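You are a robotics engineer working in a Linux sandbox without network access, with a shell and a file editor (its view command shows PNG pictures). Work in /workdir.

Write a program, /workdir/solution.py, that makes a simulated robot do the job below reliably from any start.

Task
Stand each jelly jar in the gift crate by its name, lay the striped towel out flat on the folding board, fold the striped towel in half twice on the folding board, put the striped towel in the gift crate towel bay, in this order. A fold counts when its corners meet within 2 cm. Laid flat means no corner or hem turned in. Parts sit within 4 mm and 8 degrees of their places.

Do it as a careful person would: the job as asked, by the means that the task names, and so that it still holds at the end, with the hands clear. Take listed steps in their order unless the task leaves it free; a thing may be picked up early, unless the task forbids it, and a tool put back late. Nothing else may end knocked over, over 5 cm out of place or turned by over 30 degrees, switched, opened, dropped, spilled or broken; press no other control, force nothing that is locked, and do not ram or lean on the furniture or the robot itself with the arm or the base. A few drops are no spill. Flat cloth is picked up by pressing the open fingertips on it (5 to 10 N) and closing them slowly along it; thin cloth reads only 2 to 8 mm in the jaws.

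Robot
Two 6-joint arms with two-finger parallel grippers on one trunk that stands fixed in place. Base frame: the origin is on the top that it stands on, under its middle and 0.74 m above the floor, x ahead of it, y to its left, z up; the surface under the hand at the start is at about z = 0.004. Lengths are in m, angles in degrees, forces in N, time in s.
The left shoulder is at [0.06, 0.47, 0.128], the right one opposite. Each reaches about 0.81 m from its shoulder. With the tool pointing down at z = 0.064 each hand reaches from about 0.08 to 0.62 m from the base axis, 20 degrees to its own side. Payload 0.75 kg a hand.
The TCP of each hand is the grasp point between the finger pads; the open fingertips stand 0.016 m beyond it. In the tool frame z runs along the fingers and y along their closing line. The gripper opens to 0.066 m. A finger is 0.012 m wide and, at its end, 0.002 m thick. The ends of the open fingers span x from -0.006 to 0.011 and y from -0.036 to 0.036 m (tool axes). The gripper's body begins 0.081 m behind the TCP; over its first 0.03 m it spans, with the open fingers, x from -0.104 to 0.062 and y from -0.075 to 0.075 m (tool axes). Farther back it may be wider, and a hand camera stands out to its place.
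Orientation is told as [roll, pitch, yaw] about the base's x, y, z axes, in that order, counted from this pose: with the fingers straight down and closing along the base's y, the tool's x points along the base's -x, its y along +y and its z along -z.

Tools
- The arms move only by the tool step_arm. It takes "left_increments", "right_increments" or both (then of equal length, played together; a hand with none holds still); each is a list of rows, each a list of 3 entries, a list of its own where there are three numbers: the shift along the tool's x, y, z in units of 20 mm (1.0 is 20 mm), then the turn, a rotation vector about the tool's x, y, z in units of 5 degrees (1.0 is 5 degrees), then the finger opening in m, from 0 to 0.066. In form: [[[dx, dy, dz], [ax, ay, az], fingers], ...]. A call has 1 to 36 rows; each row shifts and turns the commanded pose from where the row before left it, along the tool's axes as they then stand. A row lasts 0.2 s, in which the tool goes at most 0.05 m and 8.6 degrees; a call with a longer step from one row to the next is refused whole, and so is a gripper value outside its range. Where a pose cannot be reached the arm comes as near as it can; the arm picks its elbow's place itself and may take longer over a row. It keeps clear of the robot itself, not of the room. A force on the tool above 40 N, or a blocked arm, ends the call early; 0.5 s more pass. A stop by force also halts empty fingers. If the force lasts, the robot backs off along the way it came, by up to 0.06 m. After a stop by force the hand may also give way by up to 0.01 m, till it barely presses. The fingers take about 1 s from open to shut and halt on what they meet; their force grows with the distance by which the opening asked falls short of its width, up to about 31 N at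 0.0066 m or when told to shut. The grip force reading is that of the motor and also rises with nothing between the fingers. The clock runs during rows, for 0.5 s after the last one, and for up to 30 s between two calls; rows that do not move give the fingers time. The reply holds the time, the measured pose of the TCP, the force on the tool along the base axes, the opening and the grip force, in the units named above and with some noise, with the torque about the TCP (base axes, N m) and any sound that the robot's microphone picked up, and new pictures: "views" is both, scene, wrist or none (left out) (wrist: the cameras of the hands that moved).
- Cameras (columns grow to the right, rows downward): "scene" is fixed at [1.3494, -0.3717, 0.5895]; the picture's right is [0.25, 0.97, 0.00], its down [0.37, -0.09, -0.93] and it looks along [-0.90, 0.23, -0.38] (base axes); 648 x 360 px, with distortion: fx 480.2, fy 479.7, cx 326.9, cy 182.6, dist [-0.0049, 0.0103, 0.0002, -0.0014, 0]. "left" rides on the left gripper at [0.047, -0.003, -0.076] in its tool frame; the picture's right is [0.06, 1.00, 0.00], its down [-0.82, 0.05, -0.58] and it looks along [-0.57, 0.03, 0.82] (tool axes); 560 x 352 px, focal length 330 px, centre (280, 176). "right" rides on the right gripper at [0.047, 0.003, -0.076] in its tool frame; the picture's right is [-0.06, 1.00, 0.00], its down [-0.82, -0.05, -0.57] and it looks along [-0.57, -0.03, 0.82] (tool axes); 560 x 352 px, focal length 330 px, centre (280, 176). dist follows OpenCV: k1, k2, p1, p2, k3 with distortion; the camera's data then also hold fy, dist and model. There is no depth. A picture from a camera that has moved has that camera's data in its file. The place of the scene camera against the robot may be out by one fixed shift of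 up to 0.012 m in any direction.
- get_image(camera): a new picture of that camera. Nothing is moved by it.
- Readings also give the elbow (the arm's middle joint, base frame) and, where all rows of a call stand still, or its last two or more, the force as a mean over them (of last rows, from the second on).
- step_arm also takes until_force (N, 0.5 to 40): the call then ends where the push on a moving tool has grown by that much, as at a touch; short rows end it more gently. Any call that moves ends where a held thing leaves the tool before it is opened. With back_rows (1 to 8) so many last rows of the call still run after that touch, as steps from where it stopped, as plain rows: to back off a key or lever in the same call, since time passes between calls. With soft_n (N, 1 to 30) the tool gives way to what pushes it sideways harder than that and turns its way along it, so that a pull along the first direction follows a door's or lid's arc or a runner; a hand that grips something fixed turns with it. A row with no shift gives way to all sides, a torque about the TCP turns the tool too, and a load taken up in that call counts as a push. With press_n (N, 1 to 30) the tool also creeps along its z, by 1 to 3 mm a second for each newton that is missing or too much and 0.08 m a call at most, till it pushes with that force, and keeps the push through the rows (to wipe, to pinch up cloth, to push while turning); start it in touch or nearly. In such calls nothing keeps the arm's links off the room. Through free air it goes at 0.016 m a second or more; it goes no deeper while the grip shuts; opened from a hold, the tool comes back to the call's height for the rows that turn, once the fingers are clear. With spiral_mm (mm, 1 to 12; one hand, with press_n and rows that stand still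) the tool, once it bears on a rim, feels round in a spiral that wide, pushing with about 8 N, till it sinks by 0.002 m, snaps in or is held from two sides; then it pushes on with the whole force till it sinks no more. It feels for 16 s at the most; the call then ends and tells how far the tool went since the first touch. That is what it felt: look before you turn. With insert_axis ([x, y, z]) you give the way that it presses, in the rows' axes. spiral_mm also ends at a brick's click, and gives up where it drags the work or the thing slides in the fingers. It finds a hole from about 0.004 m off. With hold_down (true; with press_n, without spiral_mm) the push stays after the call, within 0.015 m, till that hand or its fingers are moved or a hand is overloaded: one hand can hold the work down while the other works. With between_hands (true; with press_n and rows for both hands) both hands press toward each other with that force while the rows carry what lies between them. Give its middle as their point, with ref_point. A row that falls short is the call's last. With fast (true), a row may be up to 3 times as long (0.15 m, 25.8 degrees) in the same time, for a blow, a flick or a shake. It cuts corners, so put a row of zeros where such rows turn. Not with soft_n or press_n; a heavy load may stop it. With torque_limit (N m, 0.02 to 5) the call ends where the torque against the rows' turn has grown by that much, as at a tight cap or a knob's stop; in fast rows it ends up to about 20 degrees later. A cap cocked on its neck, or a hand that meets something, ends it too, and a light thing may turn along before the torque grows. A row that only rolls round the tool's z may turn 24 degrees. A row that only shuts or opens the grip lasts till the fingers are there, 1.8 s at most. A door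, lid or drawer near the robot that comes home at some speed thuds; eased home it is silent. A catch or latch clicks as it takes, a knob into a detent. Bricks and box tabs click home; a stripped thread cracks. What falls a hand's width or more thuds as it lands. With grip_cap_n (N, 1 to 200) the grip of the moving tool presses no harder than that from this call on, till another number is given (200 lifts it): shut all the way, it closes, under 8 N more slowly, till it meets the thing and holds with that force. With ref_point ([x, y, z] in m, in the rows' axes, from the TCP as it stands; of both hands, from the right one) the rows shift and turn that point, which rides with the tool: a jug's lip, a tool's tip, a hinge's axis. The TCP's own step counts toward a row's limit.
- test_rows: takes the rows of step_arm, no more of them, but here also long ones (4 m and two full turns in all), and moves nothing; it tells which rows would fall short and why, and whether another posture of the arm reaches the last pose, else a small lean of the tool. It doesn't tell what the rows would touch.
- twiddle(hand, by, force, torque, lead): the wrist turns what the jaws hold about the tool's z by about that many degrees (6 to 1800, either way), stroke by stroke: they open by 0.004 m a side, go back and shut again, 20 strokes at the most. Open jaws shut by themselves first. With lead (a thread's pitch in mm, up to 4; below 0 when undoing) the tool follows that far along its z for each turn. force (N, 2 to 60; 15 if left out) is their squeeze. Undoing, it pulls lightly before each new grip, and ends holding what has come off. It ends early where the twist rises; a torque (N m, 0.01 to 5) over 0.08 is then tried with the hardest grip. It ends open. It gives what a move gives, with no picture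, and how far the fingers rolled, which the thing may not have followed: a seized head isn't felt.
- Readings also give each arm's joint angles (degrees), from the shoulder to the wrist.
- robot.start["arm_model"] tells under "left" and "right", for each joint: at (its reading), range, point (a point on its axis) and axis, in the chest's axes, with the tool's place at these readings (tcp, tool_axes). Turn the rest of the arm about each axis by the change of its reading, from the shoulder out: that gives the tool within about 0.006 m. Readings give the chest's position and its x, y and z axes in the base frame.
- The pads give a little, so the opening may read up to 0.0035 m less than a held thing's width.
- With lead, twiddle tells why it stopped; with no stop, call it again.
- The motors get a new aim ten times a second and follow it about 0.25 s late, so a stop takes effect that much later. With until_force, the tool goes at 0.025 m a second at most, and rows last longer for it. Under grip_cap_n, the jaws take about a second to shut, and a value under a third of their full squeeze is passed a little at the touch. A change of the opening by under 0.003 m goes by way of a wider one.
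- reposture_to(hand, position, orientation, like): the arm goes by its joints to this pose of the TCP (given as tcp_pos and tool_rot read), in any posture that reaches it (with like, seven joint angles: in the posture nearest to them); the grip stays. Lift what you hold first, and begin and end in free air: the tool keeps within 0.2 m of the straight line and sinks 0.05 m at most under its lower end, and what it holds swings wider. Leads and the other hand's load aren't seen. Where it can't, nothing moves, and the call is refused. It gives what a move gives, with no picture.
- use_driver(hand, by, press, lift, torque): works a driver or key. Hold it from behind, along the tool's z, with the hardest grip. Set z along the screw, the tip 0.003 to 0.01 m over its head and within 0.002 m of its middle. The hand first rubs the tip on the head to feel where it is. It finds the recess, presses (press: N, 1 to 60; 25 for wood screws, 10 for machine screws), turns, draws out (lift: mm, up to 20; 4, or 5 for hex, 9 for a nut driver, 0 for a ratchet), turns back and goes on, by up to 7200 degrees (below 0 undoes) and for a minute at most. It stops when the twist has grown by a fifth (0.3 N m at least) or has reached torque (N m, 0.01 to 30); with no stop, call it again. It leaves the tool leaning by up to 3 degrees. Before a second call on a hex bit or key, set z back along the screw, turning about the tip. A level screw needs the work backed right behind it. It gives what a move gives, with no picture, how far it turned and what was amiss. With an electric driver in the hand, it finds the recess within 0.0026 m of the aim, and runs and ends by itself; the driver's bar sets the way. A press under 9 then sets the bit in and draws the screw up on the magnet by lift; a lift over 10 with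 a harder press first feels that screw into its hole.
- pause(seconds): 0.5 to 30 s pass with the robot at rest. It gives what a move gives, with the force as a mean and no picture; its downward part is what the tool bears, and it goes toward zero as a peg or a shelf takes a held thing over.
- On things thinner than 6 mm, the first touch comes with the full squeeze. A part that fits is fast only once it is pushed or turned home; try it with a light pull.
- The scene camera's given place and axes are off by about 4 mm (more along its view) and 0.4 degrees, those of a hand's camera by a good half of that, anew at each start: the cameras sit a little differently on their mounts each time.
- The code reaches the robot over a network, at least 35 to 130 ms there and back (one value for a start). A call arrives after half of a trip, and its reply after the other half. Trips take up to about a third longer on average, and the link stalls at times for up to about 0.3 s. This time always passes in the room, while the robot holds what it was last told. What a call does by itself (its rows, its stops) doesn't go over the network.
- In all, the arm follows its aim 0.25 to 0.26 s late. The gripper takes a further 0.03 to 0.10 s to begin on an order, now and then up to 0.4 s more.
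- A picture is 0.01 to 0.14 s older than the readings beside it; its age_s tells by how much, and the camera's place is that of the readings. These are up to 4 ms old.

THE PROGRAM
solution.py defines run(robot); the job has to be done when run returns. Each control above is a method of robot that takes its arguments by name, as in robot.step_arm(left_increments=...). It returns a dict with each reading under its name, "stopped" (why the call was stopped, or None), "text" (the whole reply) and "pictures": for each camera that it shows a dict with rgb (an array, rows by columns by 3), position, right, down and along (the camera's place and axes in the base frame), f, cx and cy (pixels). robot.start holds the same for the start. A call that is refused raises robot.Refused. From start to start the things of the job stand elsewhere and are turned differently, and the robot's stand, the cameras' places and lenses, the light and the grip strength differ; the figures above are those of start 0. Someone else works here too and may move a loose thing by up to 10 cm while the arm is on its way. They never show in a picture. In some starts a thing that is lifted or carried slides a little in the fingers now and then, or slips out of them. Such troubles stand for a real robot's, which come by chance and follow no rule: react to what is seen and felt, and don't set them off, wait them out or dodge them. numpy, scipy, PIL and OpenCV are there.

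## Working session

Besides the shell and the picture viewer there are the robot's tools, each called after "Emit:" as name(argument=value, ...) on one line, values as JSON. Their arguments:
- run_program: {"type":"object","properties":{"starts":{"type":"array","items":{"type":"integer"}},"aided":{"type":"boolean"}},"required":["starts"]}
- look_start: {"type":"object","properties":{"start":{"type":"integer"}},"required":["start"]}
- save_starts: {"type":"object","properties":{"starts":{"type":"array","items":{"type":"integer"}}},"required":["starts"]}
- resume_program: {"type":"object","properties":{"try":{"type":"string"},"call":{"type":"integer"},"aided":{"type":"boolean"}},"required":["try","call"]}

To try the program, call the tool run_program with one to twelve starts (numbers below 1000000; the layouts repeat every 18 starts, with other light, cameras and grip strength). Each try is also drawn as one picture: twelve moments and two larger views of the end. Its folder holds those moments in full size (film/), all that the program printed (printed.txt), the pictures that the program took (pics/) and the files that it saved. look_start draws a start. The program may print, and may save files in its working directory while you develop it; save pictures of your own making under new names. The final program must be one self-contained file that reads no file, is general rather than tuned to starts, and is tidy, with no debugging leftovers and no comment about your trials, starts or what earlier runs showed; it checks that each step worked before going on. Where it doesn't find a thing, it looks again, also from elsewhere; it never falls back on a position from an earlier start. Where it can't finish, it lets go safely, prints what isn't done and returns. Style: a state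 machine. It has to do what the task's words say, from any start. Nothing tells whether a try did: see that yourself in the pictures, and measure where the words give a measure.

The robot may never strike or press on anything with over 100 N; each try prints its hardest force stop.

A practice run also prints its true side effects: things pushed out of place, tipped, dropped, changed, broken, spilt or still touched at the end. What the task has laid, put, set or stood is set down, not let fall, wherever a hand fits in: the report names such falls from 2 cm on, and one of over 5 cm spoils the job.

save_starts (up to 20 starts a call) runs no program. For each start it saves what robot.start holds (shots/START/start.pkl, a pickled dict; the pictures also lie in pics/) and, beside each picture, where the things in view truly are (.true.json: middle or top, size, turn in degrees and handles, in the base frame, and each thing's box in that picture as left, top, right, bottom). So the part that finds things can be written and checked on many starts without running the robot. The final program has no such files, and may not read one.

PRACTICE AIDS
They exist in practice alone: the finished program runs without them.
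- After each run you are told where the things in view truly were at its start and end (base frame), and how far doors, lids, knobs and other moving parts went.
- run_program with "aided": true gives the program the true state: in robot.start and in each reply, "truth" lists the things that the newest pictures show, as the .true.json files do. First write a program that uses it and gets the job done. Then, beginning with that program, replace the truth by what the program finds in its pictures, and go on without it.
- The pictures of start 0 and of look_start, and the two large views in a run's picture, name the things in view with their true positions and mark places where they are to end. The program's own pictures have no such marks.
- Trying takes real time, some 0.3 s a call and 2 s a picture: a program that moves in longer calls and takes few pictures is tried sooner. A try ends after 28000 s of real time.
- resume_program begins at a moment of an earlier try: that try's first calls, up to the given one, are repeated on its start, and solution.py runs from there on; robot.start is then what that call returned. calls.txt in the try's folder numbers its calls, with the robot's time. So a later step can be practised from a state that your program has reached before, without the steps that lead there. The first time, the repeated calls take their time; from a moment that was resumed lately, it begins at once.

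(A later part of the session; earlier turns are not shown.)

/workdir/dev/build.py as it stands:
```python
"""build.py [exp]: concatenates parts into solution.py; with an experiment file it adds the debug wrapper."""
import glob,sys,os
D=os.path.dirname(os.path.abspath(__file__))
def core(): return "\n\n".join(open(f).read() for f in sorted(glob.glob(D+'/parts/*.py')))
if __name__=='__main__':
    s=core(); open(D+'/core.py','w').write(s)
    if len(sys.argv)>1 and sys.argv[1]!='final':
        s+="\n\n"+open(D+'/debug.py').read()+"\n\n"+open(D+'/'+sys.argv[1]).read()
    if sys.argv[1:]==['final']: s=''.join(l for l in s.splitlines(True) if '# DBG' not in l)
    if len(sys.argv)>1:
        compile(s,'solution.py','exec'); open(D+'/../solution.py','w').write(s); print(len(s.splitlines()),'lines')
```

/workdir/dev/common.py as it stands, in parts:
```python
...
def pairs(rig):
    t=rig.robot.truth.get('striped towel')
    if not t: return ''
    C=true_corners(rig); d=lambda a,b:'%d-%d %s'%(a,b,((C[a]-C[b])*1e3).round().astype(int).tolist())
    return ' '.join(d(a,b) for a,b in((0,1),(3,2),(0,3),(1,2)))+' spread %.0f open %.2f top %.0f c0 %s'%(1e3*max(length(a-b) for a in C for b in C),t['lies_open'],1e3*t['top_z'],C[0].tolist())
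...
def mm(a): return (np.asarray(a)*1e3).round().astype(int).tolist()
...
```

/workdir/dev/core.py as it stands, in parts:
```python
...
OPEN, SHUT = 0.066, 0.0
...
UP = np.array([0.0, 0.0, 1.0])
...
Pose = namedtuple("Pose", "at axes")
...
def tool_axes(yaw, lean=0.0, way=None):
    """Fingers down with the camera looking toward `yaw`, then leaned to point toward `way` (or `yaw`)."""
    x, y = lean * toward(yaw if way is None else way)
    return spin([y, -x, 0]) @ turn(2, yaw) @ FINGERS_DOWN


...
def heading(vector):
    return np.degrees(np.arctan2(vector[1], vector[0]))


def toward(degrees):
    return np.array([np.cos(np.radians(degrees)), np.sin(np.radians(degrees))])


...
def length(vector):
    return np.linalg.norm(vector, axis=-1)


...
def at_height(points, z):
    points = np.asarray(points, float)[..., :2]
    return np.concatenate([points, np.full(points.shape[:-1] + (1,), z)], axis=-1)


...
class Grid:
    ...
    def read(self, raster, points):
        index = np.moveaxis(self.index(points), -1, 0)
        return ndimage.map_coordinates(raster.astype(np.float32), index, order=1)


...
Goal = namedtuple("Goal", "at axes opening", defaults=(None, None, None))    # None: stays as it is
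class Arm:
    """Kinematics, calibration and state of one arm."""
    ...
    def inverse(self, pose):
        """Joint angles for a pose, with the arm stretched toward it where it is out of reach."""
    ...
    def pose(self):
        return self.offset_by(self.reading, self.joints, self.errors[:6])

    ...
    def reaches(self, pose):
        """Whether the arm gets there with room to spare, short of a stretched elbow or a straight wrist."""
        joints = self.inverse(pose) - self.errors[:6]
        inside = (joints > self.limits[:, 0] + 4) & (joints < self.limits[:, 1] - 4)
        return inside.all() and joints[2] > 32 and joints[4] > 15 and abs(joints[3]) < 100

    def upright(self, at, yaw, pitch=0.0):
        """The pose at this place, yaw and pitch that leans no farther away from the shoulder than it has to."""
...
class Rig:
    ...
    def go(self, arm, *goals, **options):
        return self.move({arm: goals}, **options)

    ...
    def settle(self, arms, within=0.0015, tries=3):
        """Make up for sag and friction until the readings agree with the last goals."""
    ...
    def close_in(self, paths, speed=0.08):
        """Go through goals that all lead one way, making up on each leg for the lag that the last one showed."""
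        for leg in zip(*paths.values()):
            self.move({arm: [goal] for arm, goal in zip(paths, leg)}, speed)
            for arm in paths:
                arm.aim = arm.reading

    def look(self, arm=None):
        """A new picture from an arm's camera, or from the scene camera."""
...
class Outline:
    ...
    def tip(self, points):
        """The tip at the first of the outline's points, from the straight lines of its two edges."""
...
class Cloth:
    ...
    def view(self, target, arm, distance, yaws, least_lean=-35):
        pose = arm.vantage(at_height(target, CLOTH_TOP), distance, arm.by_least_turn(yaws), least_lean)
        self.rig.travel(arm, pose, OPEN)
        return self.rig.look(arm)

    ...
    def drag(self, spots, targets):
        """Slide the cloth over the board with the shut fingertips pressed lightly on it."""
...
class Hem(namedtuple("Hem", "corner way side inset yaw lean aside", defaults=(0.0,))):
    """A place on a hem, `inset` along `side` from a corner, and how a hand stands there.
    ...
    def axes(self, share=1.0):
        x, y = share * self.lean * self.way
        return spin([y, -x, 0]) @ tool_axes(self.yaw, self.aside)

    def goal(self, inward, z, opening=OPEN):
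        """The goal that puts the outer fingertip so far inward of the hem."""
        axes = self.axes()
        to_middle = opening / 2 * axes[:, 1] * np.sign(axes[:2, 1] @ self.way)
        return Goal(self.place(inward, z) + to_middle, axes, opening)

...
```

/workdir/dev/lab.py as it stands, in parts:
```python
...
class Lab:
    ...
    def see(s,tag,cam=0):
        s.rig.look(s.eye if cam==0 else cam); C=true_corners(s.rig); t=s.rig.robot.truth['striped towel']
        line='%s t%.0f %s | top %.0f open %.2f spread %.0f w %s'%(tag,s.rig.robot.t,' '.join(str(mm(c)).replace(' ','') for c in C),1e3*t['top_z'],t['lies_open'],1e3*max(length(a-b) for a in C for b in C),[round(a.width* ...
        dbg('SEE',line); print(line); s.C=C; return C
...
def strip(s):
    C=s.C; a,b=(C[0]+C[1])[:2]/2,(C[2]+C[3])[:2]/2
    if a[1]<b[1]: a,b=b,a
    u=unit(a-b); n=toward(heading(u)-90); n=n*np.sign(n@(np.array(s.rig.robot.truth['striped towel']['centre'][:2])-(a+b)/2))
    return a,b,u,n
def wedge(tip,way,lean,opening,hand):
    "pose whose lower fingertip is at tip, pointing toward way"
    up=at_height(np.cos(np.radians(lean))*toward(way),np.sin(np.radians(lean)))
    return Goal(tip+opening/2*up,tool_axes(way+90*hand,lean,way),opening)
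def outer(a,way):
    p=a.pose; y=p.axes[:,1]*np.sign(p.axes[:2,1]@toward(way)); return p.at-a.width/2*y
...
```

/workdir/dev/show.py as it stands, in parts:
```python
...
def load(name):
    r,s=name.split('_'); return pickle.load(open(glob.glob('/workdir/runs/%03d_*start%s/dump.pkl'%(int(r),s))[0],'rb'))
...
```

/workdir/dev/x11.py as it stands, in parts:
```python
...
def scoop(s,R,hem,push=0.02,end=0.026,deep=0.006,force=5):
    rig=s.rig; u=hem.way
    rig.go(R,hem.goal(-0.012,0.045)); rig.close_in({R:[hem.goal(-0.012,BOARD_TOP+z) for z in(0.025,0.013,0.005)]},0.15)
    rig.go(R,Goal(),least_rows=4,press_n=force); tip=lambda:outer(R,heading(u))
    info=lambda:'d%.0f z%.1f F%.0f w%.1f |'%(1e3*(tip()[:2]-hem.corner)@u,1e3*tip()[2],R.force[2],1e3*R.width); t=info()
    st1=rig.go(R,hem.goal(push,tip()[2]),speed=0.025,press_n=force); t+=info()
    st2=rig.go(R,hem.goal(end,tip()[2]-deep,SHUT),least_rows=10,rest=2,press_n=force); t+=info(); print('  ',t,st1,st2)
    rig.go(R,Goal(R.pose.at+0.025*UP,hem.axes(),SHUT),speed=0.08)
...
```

```bash
cd /workdir/dev; cat >> x11.py <<'E'
def TO(s,inset=0.06,over_=0.03,endlean=0,z=0.016,wide=0.066,pull=0.02,high=0.4,out=(0.03,0.05),eye=True,**k):
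    rig,R=s.rig,s.R; s.see('start',None); a,b,u,n=strip(s); o=min(s.C[2][:2]@u,s.C[3][:2]@u)-b@u
    if n[0]<0: b=b+0.127*n; a=a+0.127*n; n=-n; sgn=1
    else: sgn=-1
    hem=Hem(b+0.5*o*u,u,n,inset,heading(u)-90,25); scoop(s,R,hem,**k); s.see('scooped',R)
    rig.go(R,Goal(R.goal.at-at_height(pull*u,0)),speed=0.06,rest=1); s.see('pulled',None)
    tgt=lambda:(s.C[0]+s.C[1])[:2]/2+(inset-(0.127 if sgn>0 else 0))*n
    P=lambda at,lean:Goal(at,tool_axes(heading(n),abs(lean),heading(u*np.sign(lean or 1))))
    st0=at_height(R.pose.at,0.016)
    def arc(an):
        w=at_height(tgt()-over_*u,z)-st0; c,sn=toward(an)
        return P(st0+(1-c)/2*w+high*sn*length(w)*UP,np.interp(an,[0,120],[25,-endlean]))
    rig.go(R,*map(arc,(50,90)),speed=0.09,rest=1); s.see('top',None); rig.look(R)
    rig.go(R,*map(arc,(120,150)),speed=0.09,rest=1); s.see('150',None); rig.look(R)
    rig.close_in({R:[arc(170),arc(180)]}); rig.settle([R],0.002,2); s.see('down',None); rig.look(R); print('hand',mm(R.pose.at))
    y=R.goal.axes[:,1]*np.sign(R.goal.axes[:2,1]@u)
    rig.go(R,Goal(R.goal.at-wide/2*y,None,wide),least_rows=7,rest=3); s.see('wide',None); rig.look(R)
    rig.go(R,Goal(R.goal.at+at_height(out[0]*u,0.012)),speed=0.06); s.see('swept',None); rig.look(R)
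    rig.go(R,R.upright(R.goal.at+out[1]*UP,heading(n)),speed=0.1)
    s.cloth.view(s.C[:,:2].mean(0)+[0.05,-0.08],R,0.3,(0,)); s.see('end',R); print(pairs(rig))
E
echo "TO(s)" > queue.txt; python build.py x11.py; cat show.py; sed -n 1,60p common.py
```

```text
2038 lines
"""show.py run_start [pics a-b or list] [cols] [scale] [cam]"""
import sys,glob,pickle,cv2,numpy as np
from mont import montage
def load(name):
    r,s=name.split('_'); return pickle.load(open(glob.glob('/workdir/runs/%03d_*start%s/dump.pkl'%(int(r),s))[0],'rb'))
def rgb(v): return cv2.imdecode(v['png'],1)
if __name__=='__main__':
    ims=[];lab=[]
    for name in sys.argv[1].split(','):
        V=load(name)['views']; idx=[]
        for p in (sys.argv[2] if len(sys.argv)>2 else '7:').split(','):
            if ':' in p: a,b=p.split(':'); idx+=list(range(len(V)))[slice(int(a) if a else None,int(b) if b else None)]
            elif p.lstrip('-').isdigit(): idx+=[int(p)%len(V)] if int(p)<len(V) else []
            else: idx+=[i for i,v in enumerate(V) if p in v['where']]
        for i in idx:
            if len(sys.argv)>5 and V[i]['cam'] not in sys.argv[5]: continue
            ims.append(rgb(V[i])[...,::-1]); lab.append('%s p%d t%.0f %s %s'%(name,i,V[i]['t'],V[i]['cam'][0],V[i]['where'].split('<')[0]))
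    montage(ims,int(sys.argv[3]) if len(sys.argv)>3 else 4,labels=lab,scale=float(sys.argv[4]) if len(sys.argv)>4 else 0.55)
import os
START=int(os.getcwd().split('start')[-1].split('_')[0]) if 'start' in os.getcwd() else -1
def survey(rig):
    scene=rig.look(); board=find_board(scene); views=[scene]
    L,R=rig.left,rig.right
    rig.park(L,R)
    for arm,plan in((L,[(-105,0,.35,.1),(-75,15,.35,0),(-60,0,.42,.1)]),(R,[(-15,-25,.35,0),(90,15,.35,-.05),(150,-35,.35,-.05)])):
        for yaw,lean,dist,dy in plan:
            rig.travel(arm,arm.viewpoint(at_height(board.place([0,dy]),BOARD_TOP),yaw,lean,dist)); views.append(rig.look(arm))
        if arm is L: rig.park(arm)
        arm.fingers=finger_mask(views[-3:])
    board,n=calibrate(rig,views,board)
    dbg('board',board,n)
    return board
def true_corners(rig):
    return np.array(rig.robot.truth['striped towel']['own_corners'])
def restore(rig,name):
    import glob,re
    r,s=name.split('_'); d=glob.glob('/workdir/runs/%03d_*start%s'%(int(r),s))[0]
    if os.path.exists(d+'/state.pkl'): st=_pickle.load(open(d+'/state.pkl','rb'))
    else:
        D=_pickle.load(open(d+'/dump.pkl','rb')); V=D['views']
        class W: pass
        def w(v): x=W(); x.rgb=cv2.imdecode(v['png'],1); return x
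        m=re.search(r'board Frame\(centre=array\(\[(.*),(.*)\]\), yaw=np.float64\((.*?)\)',open(d+'/dbg.txt').read())
        st=dict(errors=V[-1]['errors'],fingers={n:finger_mask([w(v) for v in V if v['cam']==n][:3]) for n in('left','right')},board=([float(m[1]),float(m[2])],float(m[3])))
    for a in rig.arms:
        a.errors=st['errors'][a.name]; a.fingers=st['fingers'][a.name]; a.goal=a.pose; a.opening=SHUT if a.width<0.02 else a.width
    _pickle.dump(st,open('state.pkl','wb'))
    return Frame(np.array(st['board'][0]),st['board'][1])
def pairs(rig):
    t=rig.robot.truth.get('striped towel')
    if not t: return ''
    C=true_corners(rig); d=lambda a,b:'%d-%d %s'%(a,b,((C[a]-C[b])*1e3).round().astype(int).tolist())
    return ' '.join(d(a,b) for a,b in((0,1),(3,2),(0,3),(1,2)))+' spread %.0f open %.2f top %.0f c0 %s'%(1e3*max(length(a-b) for a in C for b in C),t['lies_open'],1e3*t['top_z'],C[0].tolist())
def st(a): p=a.pose; return 'tilt %.2f z %.1f Fz %.1f Tx %.2f xy %s w %.1f'%(np.degrees(np.arcsin(p.axes[2,1])),p.at[2]*1e3,a.force[2],a.twist,p.at[:2].round(4),a.width*1e3)
def TRUE(rig,f):
    t=rig.robot.truth.get(f+' jelly jar'); return t and (t['centre'],t['tilt'],t['foot_top_z'])
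def mm(a): return (np.asarray(a)*1e3).round().astype(int).tolist()
def note(F,tag,hems,look=False):
    rig=F.rig
    if look: [rig.look(a) for a in hems or [None]]
    t=rig.robot.truth.get('striped towel'); C=true_corners(rig) if t else []
    if not hems: dbg('NOTE',tag,'t%.0f'%rig.robot.t,[mm(a.pose.at) for a in rig.arms],[a.width for a in rig.arms],'C',str(mm(C)).replace(' ',''),t and t['top_z'])
    for a,h in hems.items():
        p=a.pose; y=p.axes[:,1]*np.sign(p.axes[:2,1]@h.way); o=p.at-a.width/2*y
        dbg('NOTE',tag,a.name,'t%.0f'%rig.robot.t,'outer d %.1f z %.1f'%(1e3*(o-h.place(0,0))[:2]@h.way,1e3*o[2]),'w %.1f'%(a.width*1e3),'F',a.force,'at',mm(p.at),'corner',mm(h.corner),'aside',h.aside,'C',str(mm(C)).replace(' ',''))
        rig.robot.log.append(dict(note=tag,arm=a.name,t=rig.robot.t,at=p.at,hem=tuple(h),width=a.width,C=C,force=a.force))
```

Emit:
resume_program(try="022_start11", call=229, aided=true)

```text
start 11: the program ran to its end; ended at 340 s after 32 calls; force stops 0; side effects: none; picture: runs/058_start11/film.png
truly, at the start (base frame, m): cherry jelly jar middle [0.015, 0.235, 0.032], turned 152.0 degrees; peach jelly jar middle [0.153, 0.11, 0.032], turned -51.0 degrees; grape jelly jar middle [0.081, 0.314, 0.032], turned 58.0 degrees; mint jelly jar middle [0.139, 0.228, 0.032], turned 98.0 degrees; striped towel middle [0.398, -0.468, 0.018], its own corners [[0.317, -0.56, 0.001], [0.326, -0.5, 0.001], [0.388, -0.358, 0.004], [0.419, -0.487, 0.025]], 28% lying open; folding board top [0.31, -0.145, 0.004], turned 90.0 degrees; gift crate towel bay top [0.345, 0.192, 0.006], turned 90.0 degrees; gift crate middle [0.345, 0.24, 0.021], turned 90.0 degrees
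truly, at the end (base frame, m): cherry jelly jar middle [0.254, 0.353, 0.038], turned -146.0 degrees; peach jelly jar middle [0.315, 0.355, 0.038], turned -14.0 degrees; grape jelly jar middle [0.377, 0.355, 0.038], turned 111.0 degrees; mint jelly jar middle [0.439, 0.353, 0.038], turned 130.0 degrees; striped towel middle [0.247, -0.101, 0.012], its own corners [[0.299, -0.006, 0.009], [0.305, -0.017, 0.007], [0.292, -0.051, 0.024], [0.288, -0.066, 0.01]], 25% lying open; folding board top [0.31, -0.145, 0.004], turned 90.0 degrees; gift crate middle [0.345, 0.24, 0.021], turned 90.0 degrees
TO(s)
start t310 [306,45,9] [312,36,7] [324,-314,17] [324,-305,12] | top 17 open 0.52 spread 360 w []
   d-11 z4.4 F8 w66.0 |d14 z4.8 F1 w66.0 |d36 z7.1 F9 w5.1 | None None
scooped t323 [305,29,9] [311,18,6] [301,-320,25] [314,-307,13] | top 35 open 0.47 spread 349 w [3.1]
pulled t324 [301,15,9] [307,4,6] [307,-335,30] [320,-323,19] | top 38 open 0.47 spread 351 w [3.1]
top t328 [301,12,9] [307,1,6] [303,-196,131] [309,-186,114] | top 131 open 0.32 spread 241 w [3.1]
150 t330 [301,12,9] [307,2,6] [299,-69,75] [299,-63,62] | top 88 open 0.26 spread 105 w [3.1]
down t333 [306,16,9] [311,5,6] [300,-29,37] [297,-35,10] | top 48 open 0.25 spread 53 w [3.4]
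hand [239, -27, 16]
wide t336 [299,-6,9] [306,-17,7] [295,-51,22] [285,-83,28] | top 46 open 0.25 spread 81 w []
swept t337 [299,-6,9] [305,-17,7] [292,-51,25] [288,-65,10] | top 59 open 0.25 spread 60 w []
end t340 [299,-6,9] [305,-17,7] [292,-51,24] [288,-66,10] | top 59 open 0.25 spread 61 w []
0-1 [-6, 11, 2] 3-2 [-4, -15, -14] 0-3 [11, 60, -1] 1-2 [13, 34, -17] spread 61 open 0.25 top 59 c0 [0.299, -0.006, 0.009]
real 92 19:11:02
```

```bash
cd /workdir/dev; python show.py 58_11 '1:' 4 0.8
```

```text
(no output)
```

View /workdir/tmp/m.png

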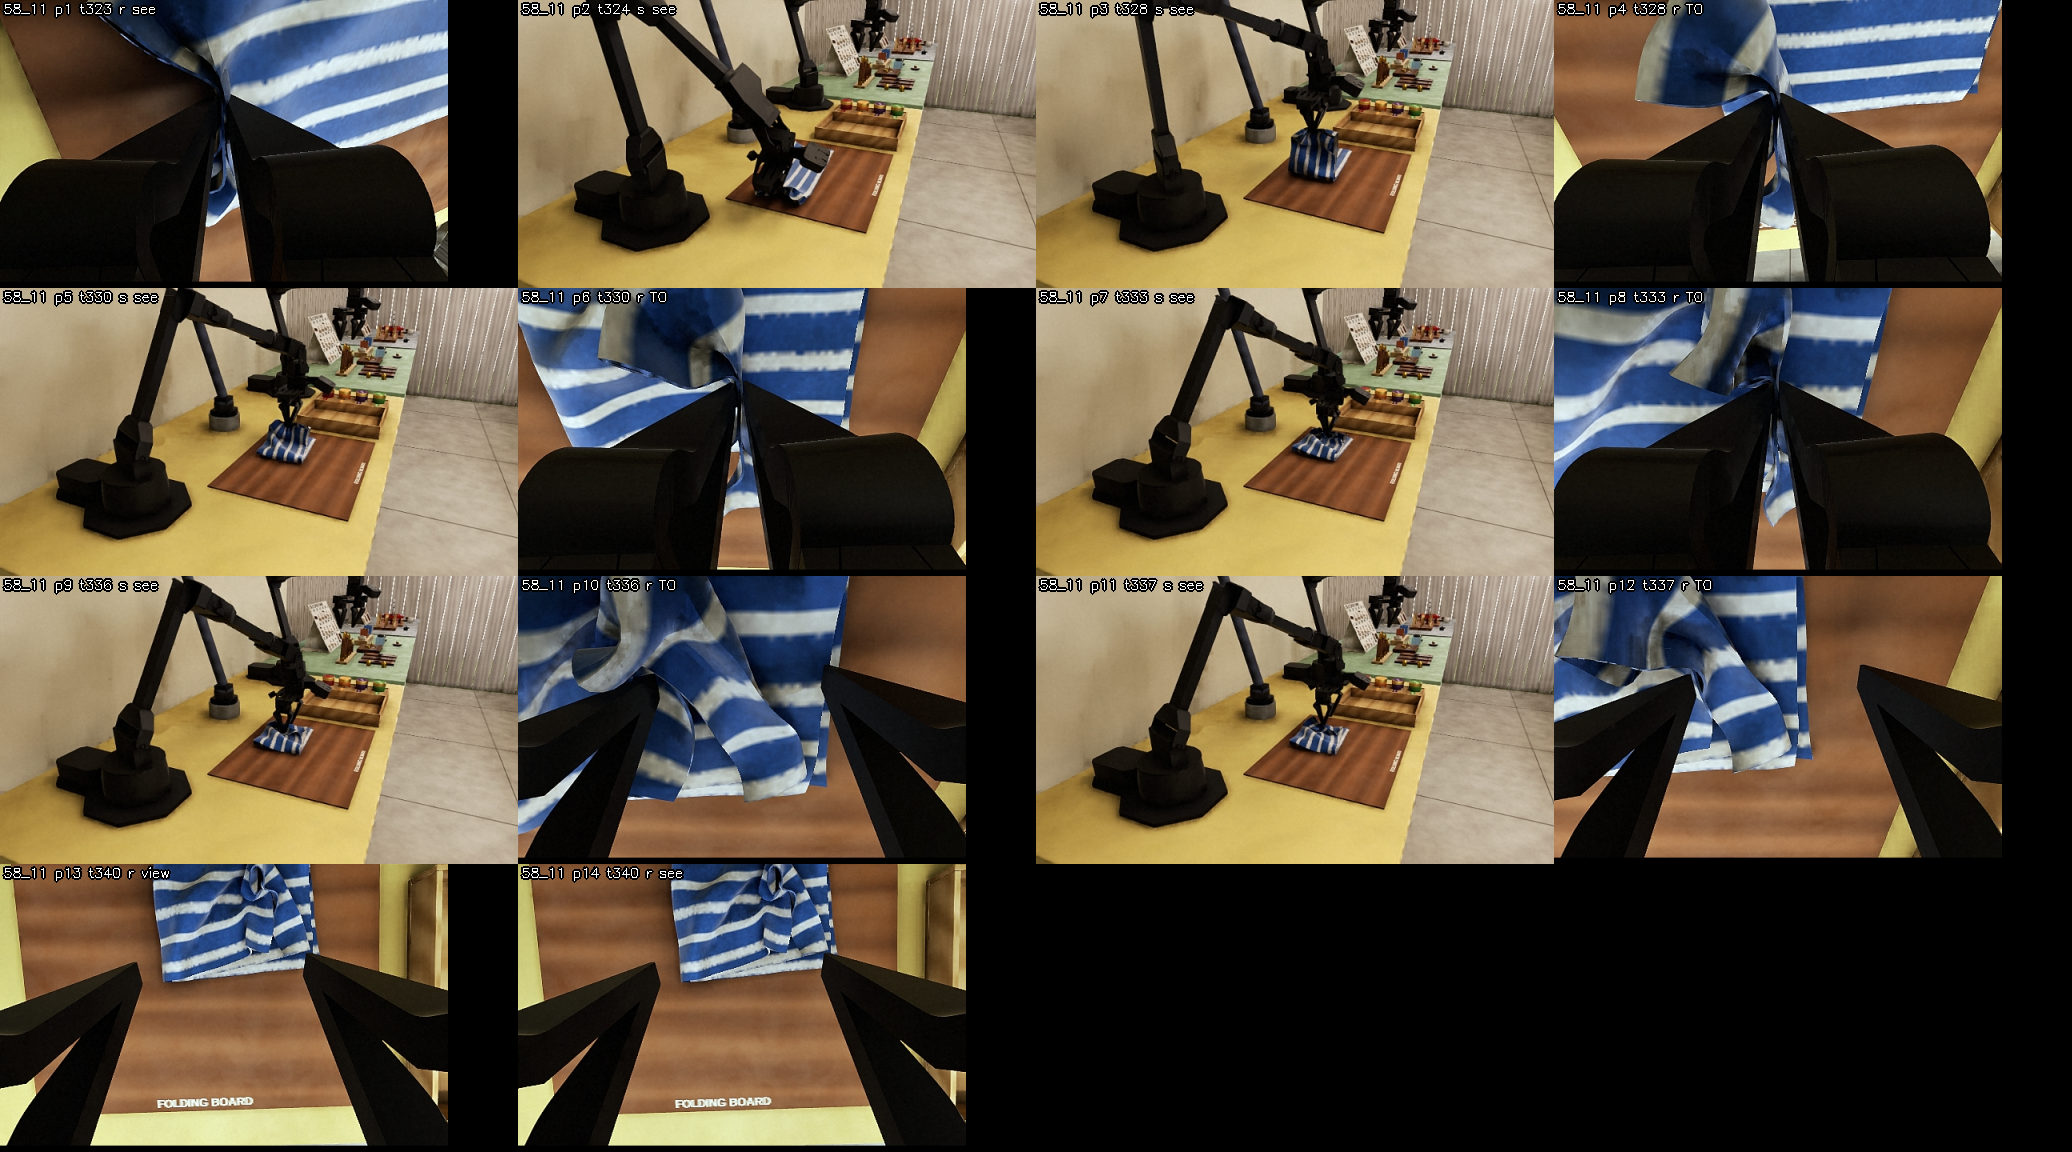

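```bash
cd /workdir/dev; grep -h "^trials\|^catch" ../runs/*/printed.txt | cut -c1-300; cat > /tmp/r.py <<'E'
exec(open('/workdir/dev/core.py').read())
import pickle
st=pickle.load(open('/workdir/shots/11/start.pkl','rb'))
R=Arm('right',st); L=Arm('left',st); print(R.limits)
def P(tip,way,lean,op,hand):
    up=at_height(np.cos(np.radians(lean))*toward(way),np.sin(np.radians(lean)))
    return Pose(np.array(tip)+op/2*up,tool_axes(way+90*hand,lean,way))
for x in(0.2,0.26,0.33,0.4):
  for y in(-0.25,-0.35,-0.4):
    for lean in(45,55,62):
        p=P([x,y,0],90,lean,0.04,-1); print(x,y,lean,R.inverse(p).round(),R.reaches(p))
E
python /tmp/r.py; sed -n 1,161p parts/10_geometry.py | grep -n "def tool_axes" -A 22; cat parts/00_head.py
```

```text
trials(s,[(15,0.02,0.01),(30,0.02,0.005),(45,0.022,0.003,0.05),(30,0.03,0.01,0.05)])
catch(s,[(25,0.066,0.02,0.026,(0.003,0.010,9),0.05),(25,0.045,0.02,0.024,(0.003,0.008,7),0.06),(35,0.045,0.02,0.022,(0.003,0.009,7),0.05),(15,0.055,0.015,0.024,(0.003,0.007,8),0.06),(35,0.035,0.015,0.016,(0.003,0.008,6),0.06),(25,0.055,0.02,0.024,(0.003,0.009,8),0.07)])
[[-175.  175.]
 [-104.   70.]
 [   2.  178.]
 [-175.  175.]
 [-105.  126.]
 [-175.  175.]]
0.2 -0.25 45 [ 30.  -7. 159.  89.  38. -49.] True
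0.2 -0.25 55 [ 21.   1. 162.  99.  51. -70.] True
0.2 -0.25 62 [ 16.   8. 164. 101.  60. -81.] False
0.2 -0.35 45 [ -7. -10. 163.  60.  54. -56.] True
0.2 -0.35 55 [-18.   0. 163.  63.  61. -72.] True
0.2 -0.35 62 [-24.   9. 162.  62.  66. -81.] True
0.2 -0.4 45 [-26.  -8. 161.  47.  61. -62.] True
0.2 -0.4 55 [-34.   3. 159.  48.  67. -73.] True
0.2 -0.4 62 [-38.  11. 157.  47.  70. -80.] True
0.26 -0.25 45 [ 22.   1. 149.  79.  42. -46.] True
0.26 -0.25 55 [ 15.   7. 151.  89.  52. -63.] True
0.26 -0.25 62 [ 11.  12. 152.  92.  60. -72.] True
0.26 -0.35 45 [ -5.  -1. 152.  60.  54. -53.] True
0.26 -0.35 55 [-13.   7. 152.  65.  62. -66.] True
0.26 -0.35 62 [-17.  13. 151.  66.  68. -73.] True
0.26 -0.4 45 [-19.   1. 150.  51.  60. -57.] True
0.26 -0.4 55 [-25.   8. 148.  53.  67. -67.] True
0.26 -0.4 62 [-29.  15. 147.  54.  72. -73.] True
0.33 -0.25 45 [ 17.  10. 135.  71.  46. -40.] True
0.33 -0.25 55 [ 11.  14. 137.  81.  54. -55.] True
0.33 -0.25 62 [  8.  18. 138.  85.  61. -63.] True
0.33 -0.35 45 [ -4.   8. 138.  58.  56. -48.] True
0.33 -0.35 55 [-10.  14. 138.  64.  64. -59.] True
0.33 -0.35 62 [-13.  19. 137.  67.  70. -65.] True
0.33 -0.4 45 [-14.  10. 136.  52.  61. -51.] True
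0.33 -0.4 55 [-19.  16. 135.  56.  69. -60.] True
0.33 -0.4 62 [-22.  20. 134.  58.  74. -65.] True
0.4 -0.25 45 [ 13.  19. 120.  64.  50. -34.] True
0.4 -0.25 55 [  9.  22. 122.  74.  57. -47.] True
0.4 -0.25 62 [  7.  25. 122.  79.  63. -54.] True
0.4 -0.35 45 [ -3.  17. 122.  56.  59. -41.] True
0.4 -0.35 55 [ -8.  22. 122.  63.  66. -51.] True
0.4 -0.35 62 [-10.  26. 122.  66.  72. -56.] True
0.4 -0.4 45 [-11.  18. 121.  51.  64. -44.] True
0.4 -0.4 55 [-16.  23. 120.  57.  71. -52.] True
0.4 -0.4 62 [-18.  27. 119.  60.  76. -57.] True
26:def tool_axes(yaw, lean=0.0, way=None):
27-    """Fingers down with the camera looking toward `yaw`, then leaned to point toward `way` (or `yaw`)."""
28-    x, y = lean * toward(yaw if way is None else way)
29-    return spin([y, -x, 0]) @ turn(2, yaw) @ FINGERS_DOWN
30-
31-
32-def yaw_and_lean(axes):
33-    """The yaw of tool axes, and their lean as a vector over the table."""
34-    lean = unit(axes[:2, 2]) * np.degrees(np.arccos(np.clip(-axes[2, 2], -1, 1)))
35-    return heading(-(spin([-lean[1], lean[0], 0]) @ axes)[:, 0]), lean
36-
37-
38-def heading(vector):
39-    return np.degrees(np.arctan2(vector[1], vector[0]))
40-
41-
42-def toward(degrees):
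43-    return np.array([np.cos(np.radians(degrees)), np.sin(np.radians(degrees))])
44-
45-
46-def wrap(degrees, period=360.0):
47-    return (degrees + period / 2) % period - period / 2
48-
"""Pack the gift crate: stand the jars by their names, spread the towel, fold it twice, put it in the bay.

Lengths are in m and angles in degrees, in the base frame. A hand's pose is the true place of the
middle of its fingertips with the tool's axes; the readings are corrected by joint offsets that are
measured on the folding board at the start.
"""
from collections import Counter, namedtuple

import cv2
import numpy as np
from scipy import ndimage
from scipy.optimize import least_squares, linear_sum_assignment
from scipy.spatial.transform import Rotation

OPEN, SHUT = 0.066, 0.0
FINGERTIP = 0.016                       # beyond the TCP
BOARD_HALF = np.array([0.158, 0.203])
BOARD_TOP = 0.004
UP = np.array([0.0, 0.0, 1.0])


class Trouble(Exception):
    """A step did not work; the message says what was seen or felt."""
```

```bash
cd /workdir/dev; cat >> x11.py <<'E'
def shift_out(s,h):
    rig,R=s.rig,s.R; s.see('start',None); a,b,u,n=strip(s); edge=s.board.centre[1]-0.203
    d=max(s.C[2][1],s.C[3][1])-(edge-h); spot=b+0.0635*n+0.09*u
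    s.cloth.drag({R:spot},{R:spot-[0,d]}); s.see('shifted',None)
def edge_take(s,lean=58,op=0.05,inset=0.06,up=0.018,deeper=0.012,fwd=0.004,force=3):
    rig,R=s.rig,s.R; a,b,u,n=strip(s); edge=s.board.centre[1]-0.203; x=(b+(0.127-inset)*n)[0] if n[0]<0 else (b+inset*n)[0]
    W=lambda d,z,o=op,l=lean:wedge(np.array([x,edge+d,z]),90,l,o,-1); tip=lambda:outer(R,90)
    info=lambda:'d%.1f z%.1f F%s w%.1f |'%(1e3*(tip()[1]-edge),1e3*tip()[2],R.force.round(),1e3*R.width)
    d0=min(s.C[2][1],s.C[3][1])-edge-0.012
    rig.go(R,W(d0,0.06)); rig.close_in({R:[W(d0,z) for z in(0.025,0.012,0.004)]},0.15)
    rig.go(R,Goal(),least_rows=4,press_n=force); t=info(); z0=tip()[2]; rig.look(R)
    rig.close_in({R:[W(-0.008,z0-0.001),W(-0.001,z0-0.001)]},0.03); t+=info(); s.see(' under',R)
    rig.close_in({R:[W(-0.001,z0+0.006),W(fwd,z0+up)]},0.04); t+=info(); s.see(' up',R)
    if deeper: rig.go(R,Goal(R.goal.at+deeper*R.goal.axes[:,2]),speed=0.04); t+=info(); s.see(' deeper',R)
    y=R.goal.axes[:,1]*np.sign(R.goal.axes[2,1])
    rig.go(R,Goal(R.goal.at-(op/2-0.01)*y,None,SHUT),least_rows=6,rest=2); t+=info(); s.see(' shut',R); print(t)
    rig.go(R,Goal(R.goal.at+0.03*UP),speed=0.08); s.see(' lifted',R); print('   in tool',[mm((c-R.pose.at)@R.pose.axes) for c in s.C[2:]])
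def edge_back(s):
    rig,R=s.rig,s.R; edge=s.board.centre[1]-0.203
    at=R.goal.at.copy(); at[2]=0.02; at[1]=edge-0.003; rig.go(R,Goal(at),speed=0.08); rig.go(R,Goal(at+[0,-0.012,0.003],None,0.03),least_rows=4); rig.go(R,Goal(at+[0,-0.05,0.02])); rig.go(R,Goal(at+[0,-0.05,0.06])); s.see('back',None)
E
echo "shift_out(s,0.012),edge_take(s),edge_back(s),edge_take(s,50,deeper=0)" > queue.txt; python build.py x11.py
```

```text
2058 lines
```

Emit:
resume_program(try="022_start11", call=229, aided=true)

```text
start 11: the program ran to its end; ended at 357 s after 48 calls; force stops 2, the hardest at 40 N; side effects: gift towel is still touched; picture: runs/059_start11/film.png
truly, at the start (base frame, m): cherry jelly jar middle [0.015, 0.235, 0.032], turned 152.0 degrees; peach jelly jar middle [0.153, 0.11, 0.032], turned -51.0 degrees; grape jelly jar middle [0.081, 0.314, 0.032], turned 58.0 degrees; mint jelly jar middle [0.139, 0.228, 0.032], turned 98.0 degrees; striped towel middle [0.398, -0.468, 0.018], its own corners [[0.317, -0.56, 0.001], [0.326, -0.5, 0.001], [0.388, -0.358, 0.004], [0.419, -0.487, 0.025]], 28% lying open; folding board top [0.31, -0.145, 0.004], turned 90.0 degrees; gift crate towel bay top [0.345, 0.192, 0.006], turned 90.0 degrees; gift crate middle [0.345, 0.24, 0.021], turned 90.0 degrees
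truly, at the end (base frame, m): cherry jelly jar middle [0.254, 0.353, 0.038], turned -146.0 degrees; peach jelly jar middle [0.315, 0.355, 0.038], turned -14.0 degrees; grape jelly jar middle [0.377, 0.355, 0.038], turned 111.0 degrees; mint jelly jar middle [0.439, 0.353, 0.038], turned 130.0 degrees; striped towel middle [0.253, -0.194, 0.011], its own corners [[0.303, -0.012, 0.009], [0.308, -0.021, 0.007], [0.287, -0.365, 0.034], [0.318, -0.364, 0.008]], 50% lying open; folding board top [0.31, -0.145, 0.004], turned 90.0 degrees; gift crate middle [0.345, 0.24, 0.021], turned 90.0 degrees
shift_out(s,0.012),edge_take(s),edge_back(s),edge_take(s,50,deeper=0)
start t310 [306,45,9] [312,36,7] [324,-314,17] [324,-305,12] | top 17 open 0.52 spread 360 w []
shifted t322 [301,-6,9] [307,-16,7] [324,-367,12] [326,-357,5] | top 17 open 0.52 spread 362 w [7.8]
 under t332 [301,-6,9] [307,-16,7] [323,-365,18] [324,-356,10] | top 18 open 0.51 spread 360 w []
 up t334 [301,-6,9] [307,-16,7] [313,-365,29] [315,-355,19] | top 36 open 0.50 spread 360 w []
 deeper t335 [301,-6,9] [307,-16,7] [312,-362,24] [315,-347,24] | top 35 open 0.49 spread 356 w []
 shut t338 [301,-6,9] [307,-16,7] [316,-348,47] [314,-342,35] | top 47 open 0.49 spread 344 w [2.7]
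d-24.9 z1.3 F[ 1. -7.  9.] w49.6 |d-11.3 z1.0 F[ 3. -6. -1.] w50.0 |d6.8 z19.9 F[ 5. -2. -6.] w50.3 |d14.0 z15.4 F[ 1. -3.  4.] w50.3 |d22.3 z21.6 F[-2.  4.  4.] w2.7 |
 lifted t338 [301,-6,9] [307,-16,7] [314,-353,61] [311,-347,50] | top 64 open 0.49 spread 351 w [2.7]
   in tool [[-62, -2, -28], [-60, -9, -17]]
back t343 [303,-11,9] [308,-21,7] [316,-375,10] [318,-365,5] | top 17 open 0.51 spread 364 w []
 under t351 [303,-11,9] [308,-21,7] [313,-372,4] [316,-362,2] | top 21 open 0.51 spread 361 w []
 up t353 [303,-11,9] [308,-21,7] [296,-373,9] [318,-363,8] | top 39 open 0.51 spread 362 w []
 shut t355 [303,-11,9] [308,-21,7] [290,-364,6] [318,-364,8] | top 42 open 0.50 spread 353 w [2.4]
d-33.6 z1.3 F[ 1. -4.  9.] w49.6 |d-7.3 z1.5 F[ 4. -3.  1.] w49.6 |d4.5 z18.6 F[ 2. -4. -5.] w49.6 |d12.4 z29.0 F[-3.  3.  3.] w2.4 |
 lifted t356 [303,-12,9] [308,-22,7] [287,-365,34] [318,-364,8] | top 67 open 0.50 spread 354 w [2.4]
   in tool [[-41, -34, -7], [-72, -53, 10]]
real 124 19:16:09
```

```bash
cd /workdir/dev; python show.py 59_11 '1:' 4 0.8
```

```text
(no output)
```

View /workdir/tmp/m.png

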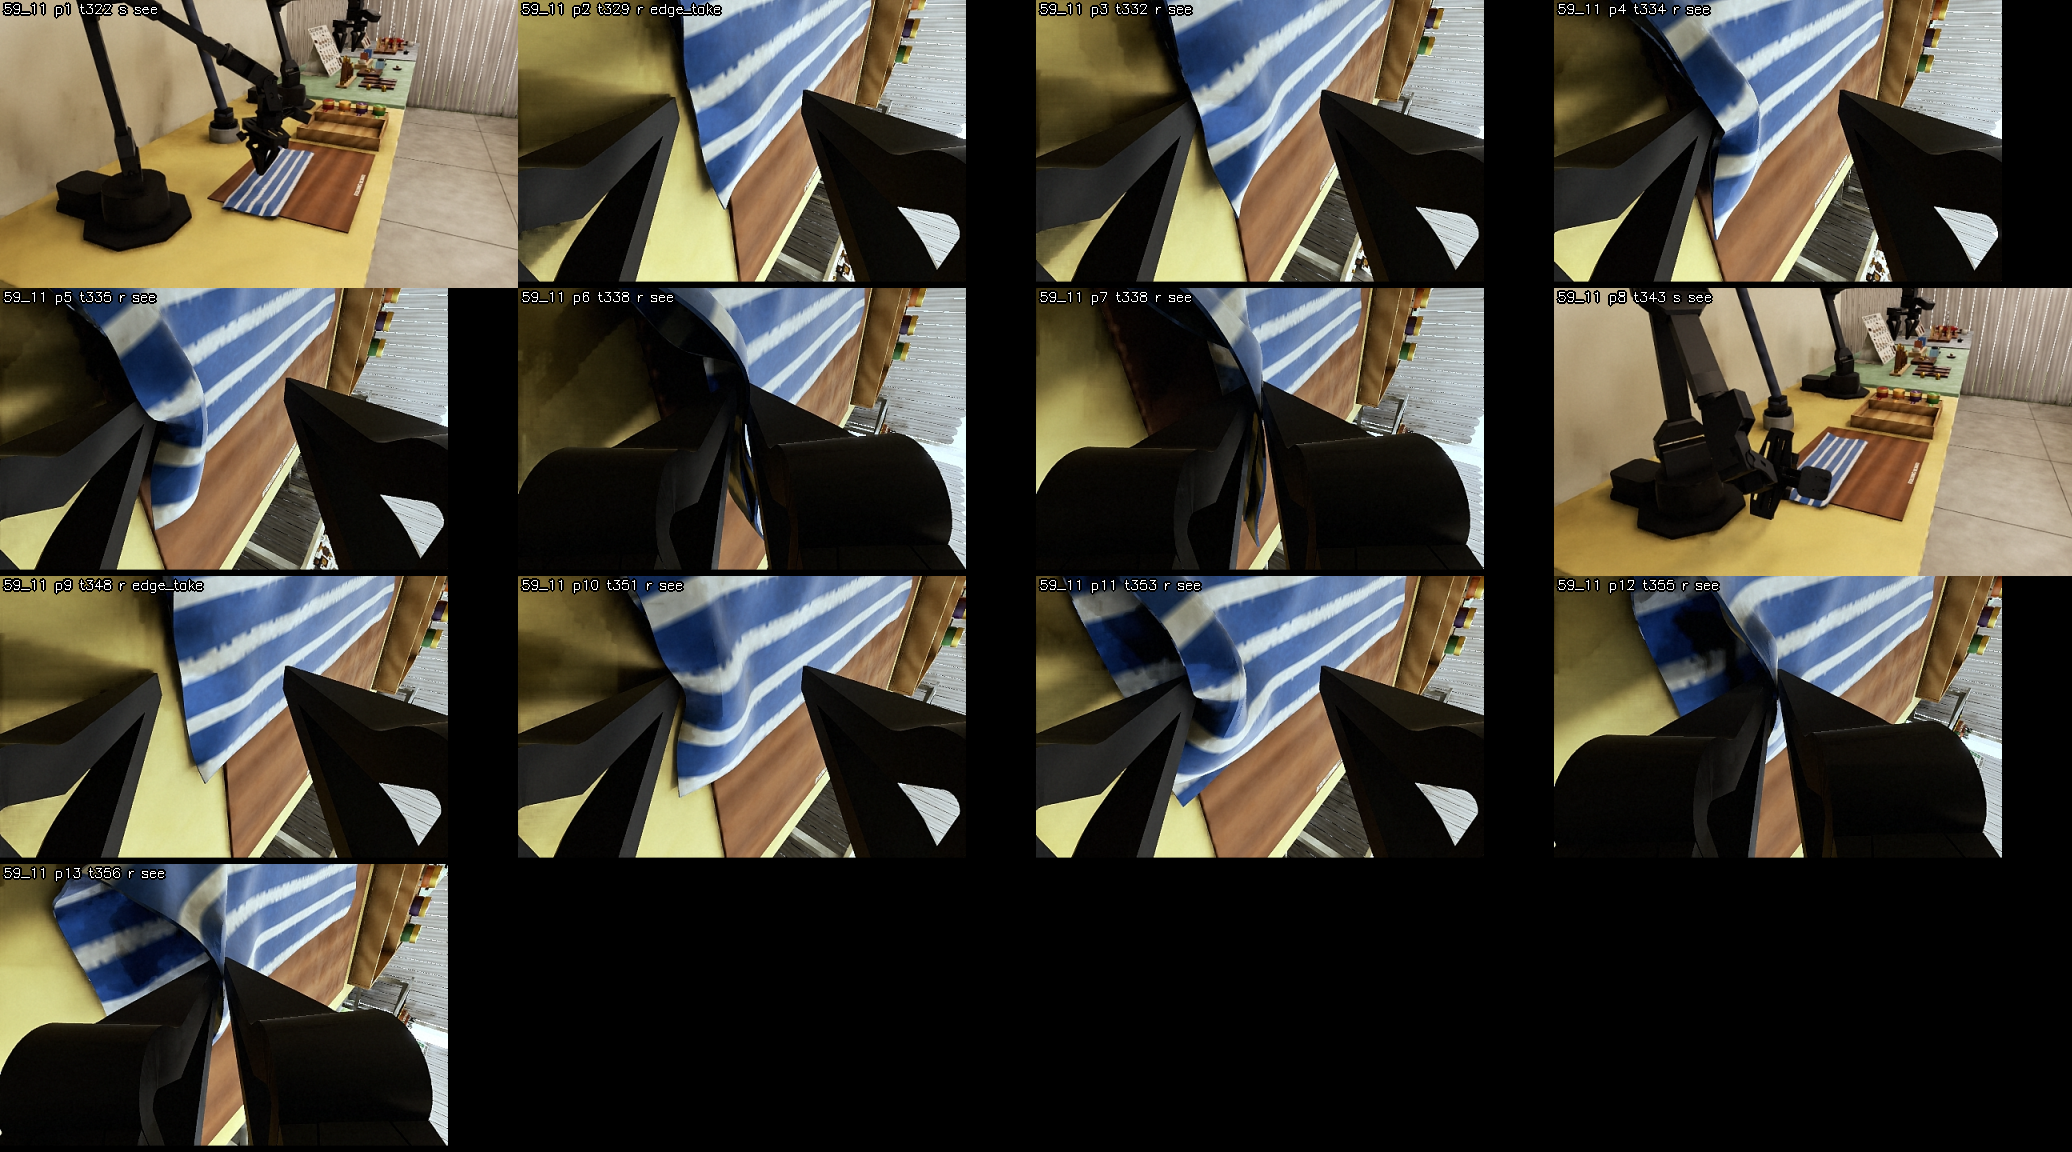

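```bash
cd /workdir/dev; grep -n "orce" ../runs/059_start11/dbg.txt | cut -c1-260; cat >> x11.py <<'E'
def turn_over(s,over_=0.02,endlean=30,z=0.02,high=0.4,inset=0.06,pull=0.0,op=0.03,back=0.035):
    rig,R=s.rig,s.R; a,b,u,n=strip(s); u=toward(90); n=toward(0)
    dx=R.pose.at[0]-(s.C[2][0]+s.C[3][0])/2
    tgt=lambda:(s.C[0]+s.C[1])[:2]/2+dx*n
    P=lambda at,lean:Goal(at,tool_axes(0,abs(lean),heading(u*np.sign(lean or 1))))
    st0=at_height(R.pose.at,0.016)
    while endlean>0 and not R.reaches(P(at_height(tgt()-over_*u,z),-endlean)): endlean-=2
    print('endlean',endlean)
    def arc(an):
        w=at_height(tgt()-over_*u,z)-st0; c,sn=toward(an)
        return P(st0+(1-c)/2*w+high*sn*length(w)*UP,np.interp(an,[20,90,150],[55,0,-endlean]))
    rig.go(R,*map(arc,(30,60,90)),speed=0.1,rest=1); s.see('top',None); rig.look(R)
    rig.go(R,*map(arc,(120,150)),speed=0.1,rest=1); s.see('150',None); rig.look(R)
    rig.close_in({R:[arc(170),arc(180)]}); rig.settle([R],0.002,2); s.see('down',None); rig.look(R); print('hand',mm(R.pose.at))
    y=R.goal.axes[:,1]*np.sign(R.goal.axes[2,1] or 1)
    rig.go(R,Goal(R.goal.at+op/2*y*0.7,None,op),least_rows=4,rest=2); s.see('open',None); rig.look(R)
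    rig.go(R,Goal(R.goal.at+at_height(back*u,0.015)),speed=0.06); s.see('swept',None); rig.look(R)
    rig.go(R,R.upright(R.goal.at+0.05*UP,0),speed=0.1)
    s.cloth.view(s.C[:,:2].mean(0)+[-0.06,-0.08],R,0.3,(0,)); s.see('end',R); print(pairs(rig))
E
echo "shift_out(s,0.010),edge_take(s,60,deeper=0,fwd=0,up=0.014),turn_over(s)" > queue.txt; python build.py x11.py
```

```text
20:#16 t330 close_in<edge_take<<module>  R3 [0.2554, -0.3696, 0.0205] [54.3, -0.7, 1.6] F[1.9, 3.5, -2.4] w0.05 stopped in row 3 (right hand): the force on the tool passed its limit at 40 N (the readings are from after the stop); the commanded pose is now the 
49:#39 t350 close_in<edge_take<<module>  R5 [0.252, -0.3672, 0.0214] [46.1, -1.9, 1.2] F[5.8, 1.8, -4.9] w0.0493 stopped in row 5 (right hand): the force on the tool passed its limit at 40 N (the readings are from after the stop); the commanded pose is now the
2077 lines
```

Emit:
resume_program(try="022_start11", call=229, aided=true)

```text
start 11: the program ran to its end; ended at 354 s after 47 calls; force stops 1, the hardest at 40 N; side effects: none; picture: runs/060_start11/film.png
truly, at the start (base frame, m): cherry jelly jar middle [0.015, 0.235, 0.032], turned 152.0 degrees; peach jelly jar middle [0.153, 0.11, 0.032], turned -51.0 degrees; grape jelly jar middle [0.081, 0.314, 0.032], turned 58.0 degrees; mint jelly jar middle [0.139, 0.228, 0.032], turned 98.0 degrees; striped towel middle [0.398, -0.468, 0.018], its own corners [[0.317, -0.56, 0.001], [0.326, -0.5, 0.001], [0.388, -0.358, 0.004], [0.419, -0.487, 0.025]], 28% lying open; folding board top [0.31, -0.145, 0.004], turned 90.0 degrees; gift crate towel bay top [0.345, 0.192, 0.006], turned 90.0 degrees; gift crate middle [0.345, 0.24, 0.021], turned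 90.0 degrees
truly, at the end (base frame, m): cherry jelly jar middle [0.254, 0.353, 0.038], turned -146.0 degrees; peach jelly jar middle [0.315, 0.355, 0.038], turned -14.0 degrees; grape jelly jar middle [0.377, 0.355, 0.038], turned 111.0 degrees; mint jelly jar middle [0.439, 0.353, 0.038], turned 130.0 degrees; striped towel middle [0.247, -0.091, 0.009], its own corners [[0.299, -0.005, 0.005], [0.305, -0.014, 0.005], [0.291, 0.008, 0.005], [0.293, -0.005, 0.009]], 27% lying open; folding board top [0.31, -0.145, 0.004], turned 90.0 degrees; gift crate middle [0.345, 0.24, 0.021], turned 90.0 degrees
shift_out(s,0.010),edge_take(s,60,deeper=0,fwd=0,up=0.014),turn_over(s)
start t310 [306,45,9] [312,36,7] [324,-314,17] [324,-305,12] | top 17 open 0.52 spread 360 w []
shifted t322 [300,-3,9] [306,-13,7] [326,-365,13] [326,-355,5] | top 17 open 0.52 spread 363 w [7.8]
 under t332 [300,-3,9] [306,-13,7] [325,-365,13] [326,-355,5] | top 17 open 0.52 spread 363 w []
 up t334 [300,-3,9] [306,-13,7] [322,-365,16] [323,-356,7] | top 26 open 0.51 spread 363 w []
 shut t336 [300,-3,9] [306,-13,7] [317,-361,29] [315,-354,20] | top 36 open 0.50 spread 359 w [2.4]
d-21.9 z1.2 F[ 0. -4.  8.] w50.0 |d-4.3 z1.2 F[-0.  2.  2.] w50.0 |d-1.2 z15.2 F[ 6. -2. -6.] w50.3 |d8.3 z24.6 F[-4.  2.  4.] w2.4 |
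 lifted t337 [300,-3,9] [306,-13,7] [315,-360,49] [313,-352,41] | top 61 open 0.50 spread 360 w [2.4]
   in tool [[-63, -11, -16], [-61, -14, -5]]
endlean 30
top t340 [301,-4,9] [306,-13,7] [304,-181,157] [299,-185,147] | top 157 open 0.31 spread 231 w [2.4]
150 t343 [300,-4,9] [306,-13,7] [290,-17,79] [284,-29,74] | top 92 open 0.25 spread 74 w [2.4]
down t347 [299,-6,9] [305,-15,7] [288,6,18] [285,-21,37] | top 39 open 0.26 spread 37 w [2.4]
hand [239, -29, 19]
open t349 [298,-5,9] [304,-14,7] [289,7,13] [289,-7,13] | top 30 open 0.26 spread 26 w []
swept t350 [299,-5,5] [305,-14,5] [291,8,5] [293,-5,9] | top 30 open 0.27 spread 26 w []
end t354 [299,-5,5] [305,-14,5] [291,8,5] [293,-5,9] | top 30 open 0.27 spread 26 w []
0-1 [-6, 9, 0] 3-2 [2, -13, 4] 0-3 [6, 0, -4] 1-2 [14, -22, 0] spread 26 open 0.27 top 30 c0 [0.299, -0.005, 0.005]
real 163 19:21:19
```

```bash
cd /workdir/dev; python show.py 60_11 '2:' 4 0.8
```

```text
(no output)
```

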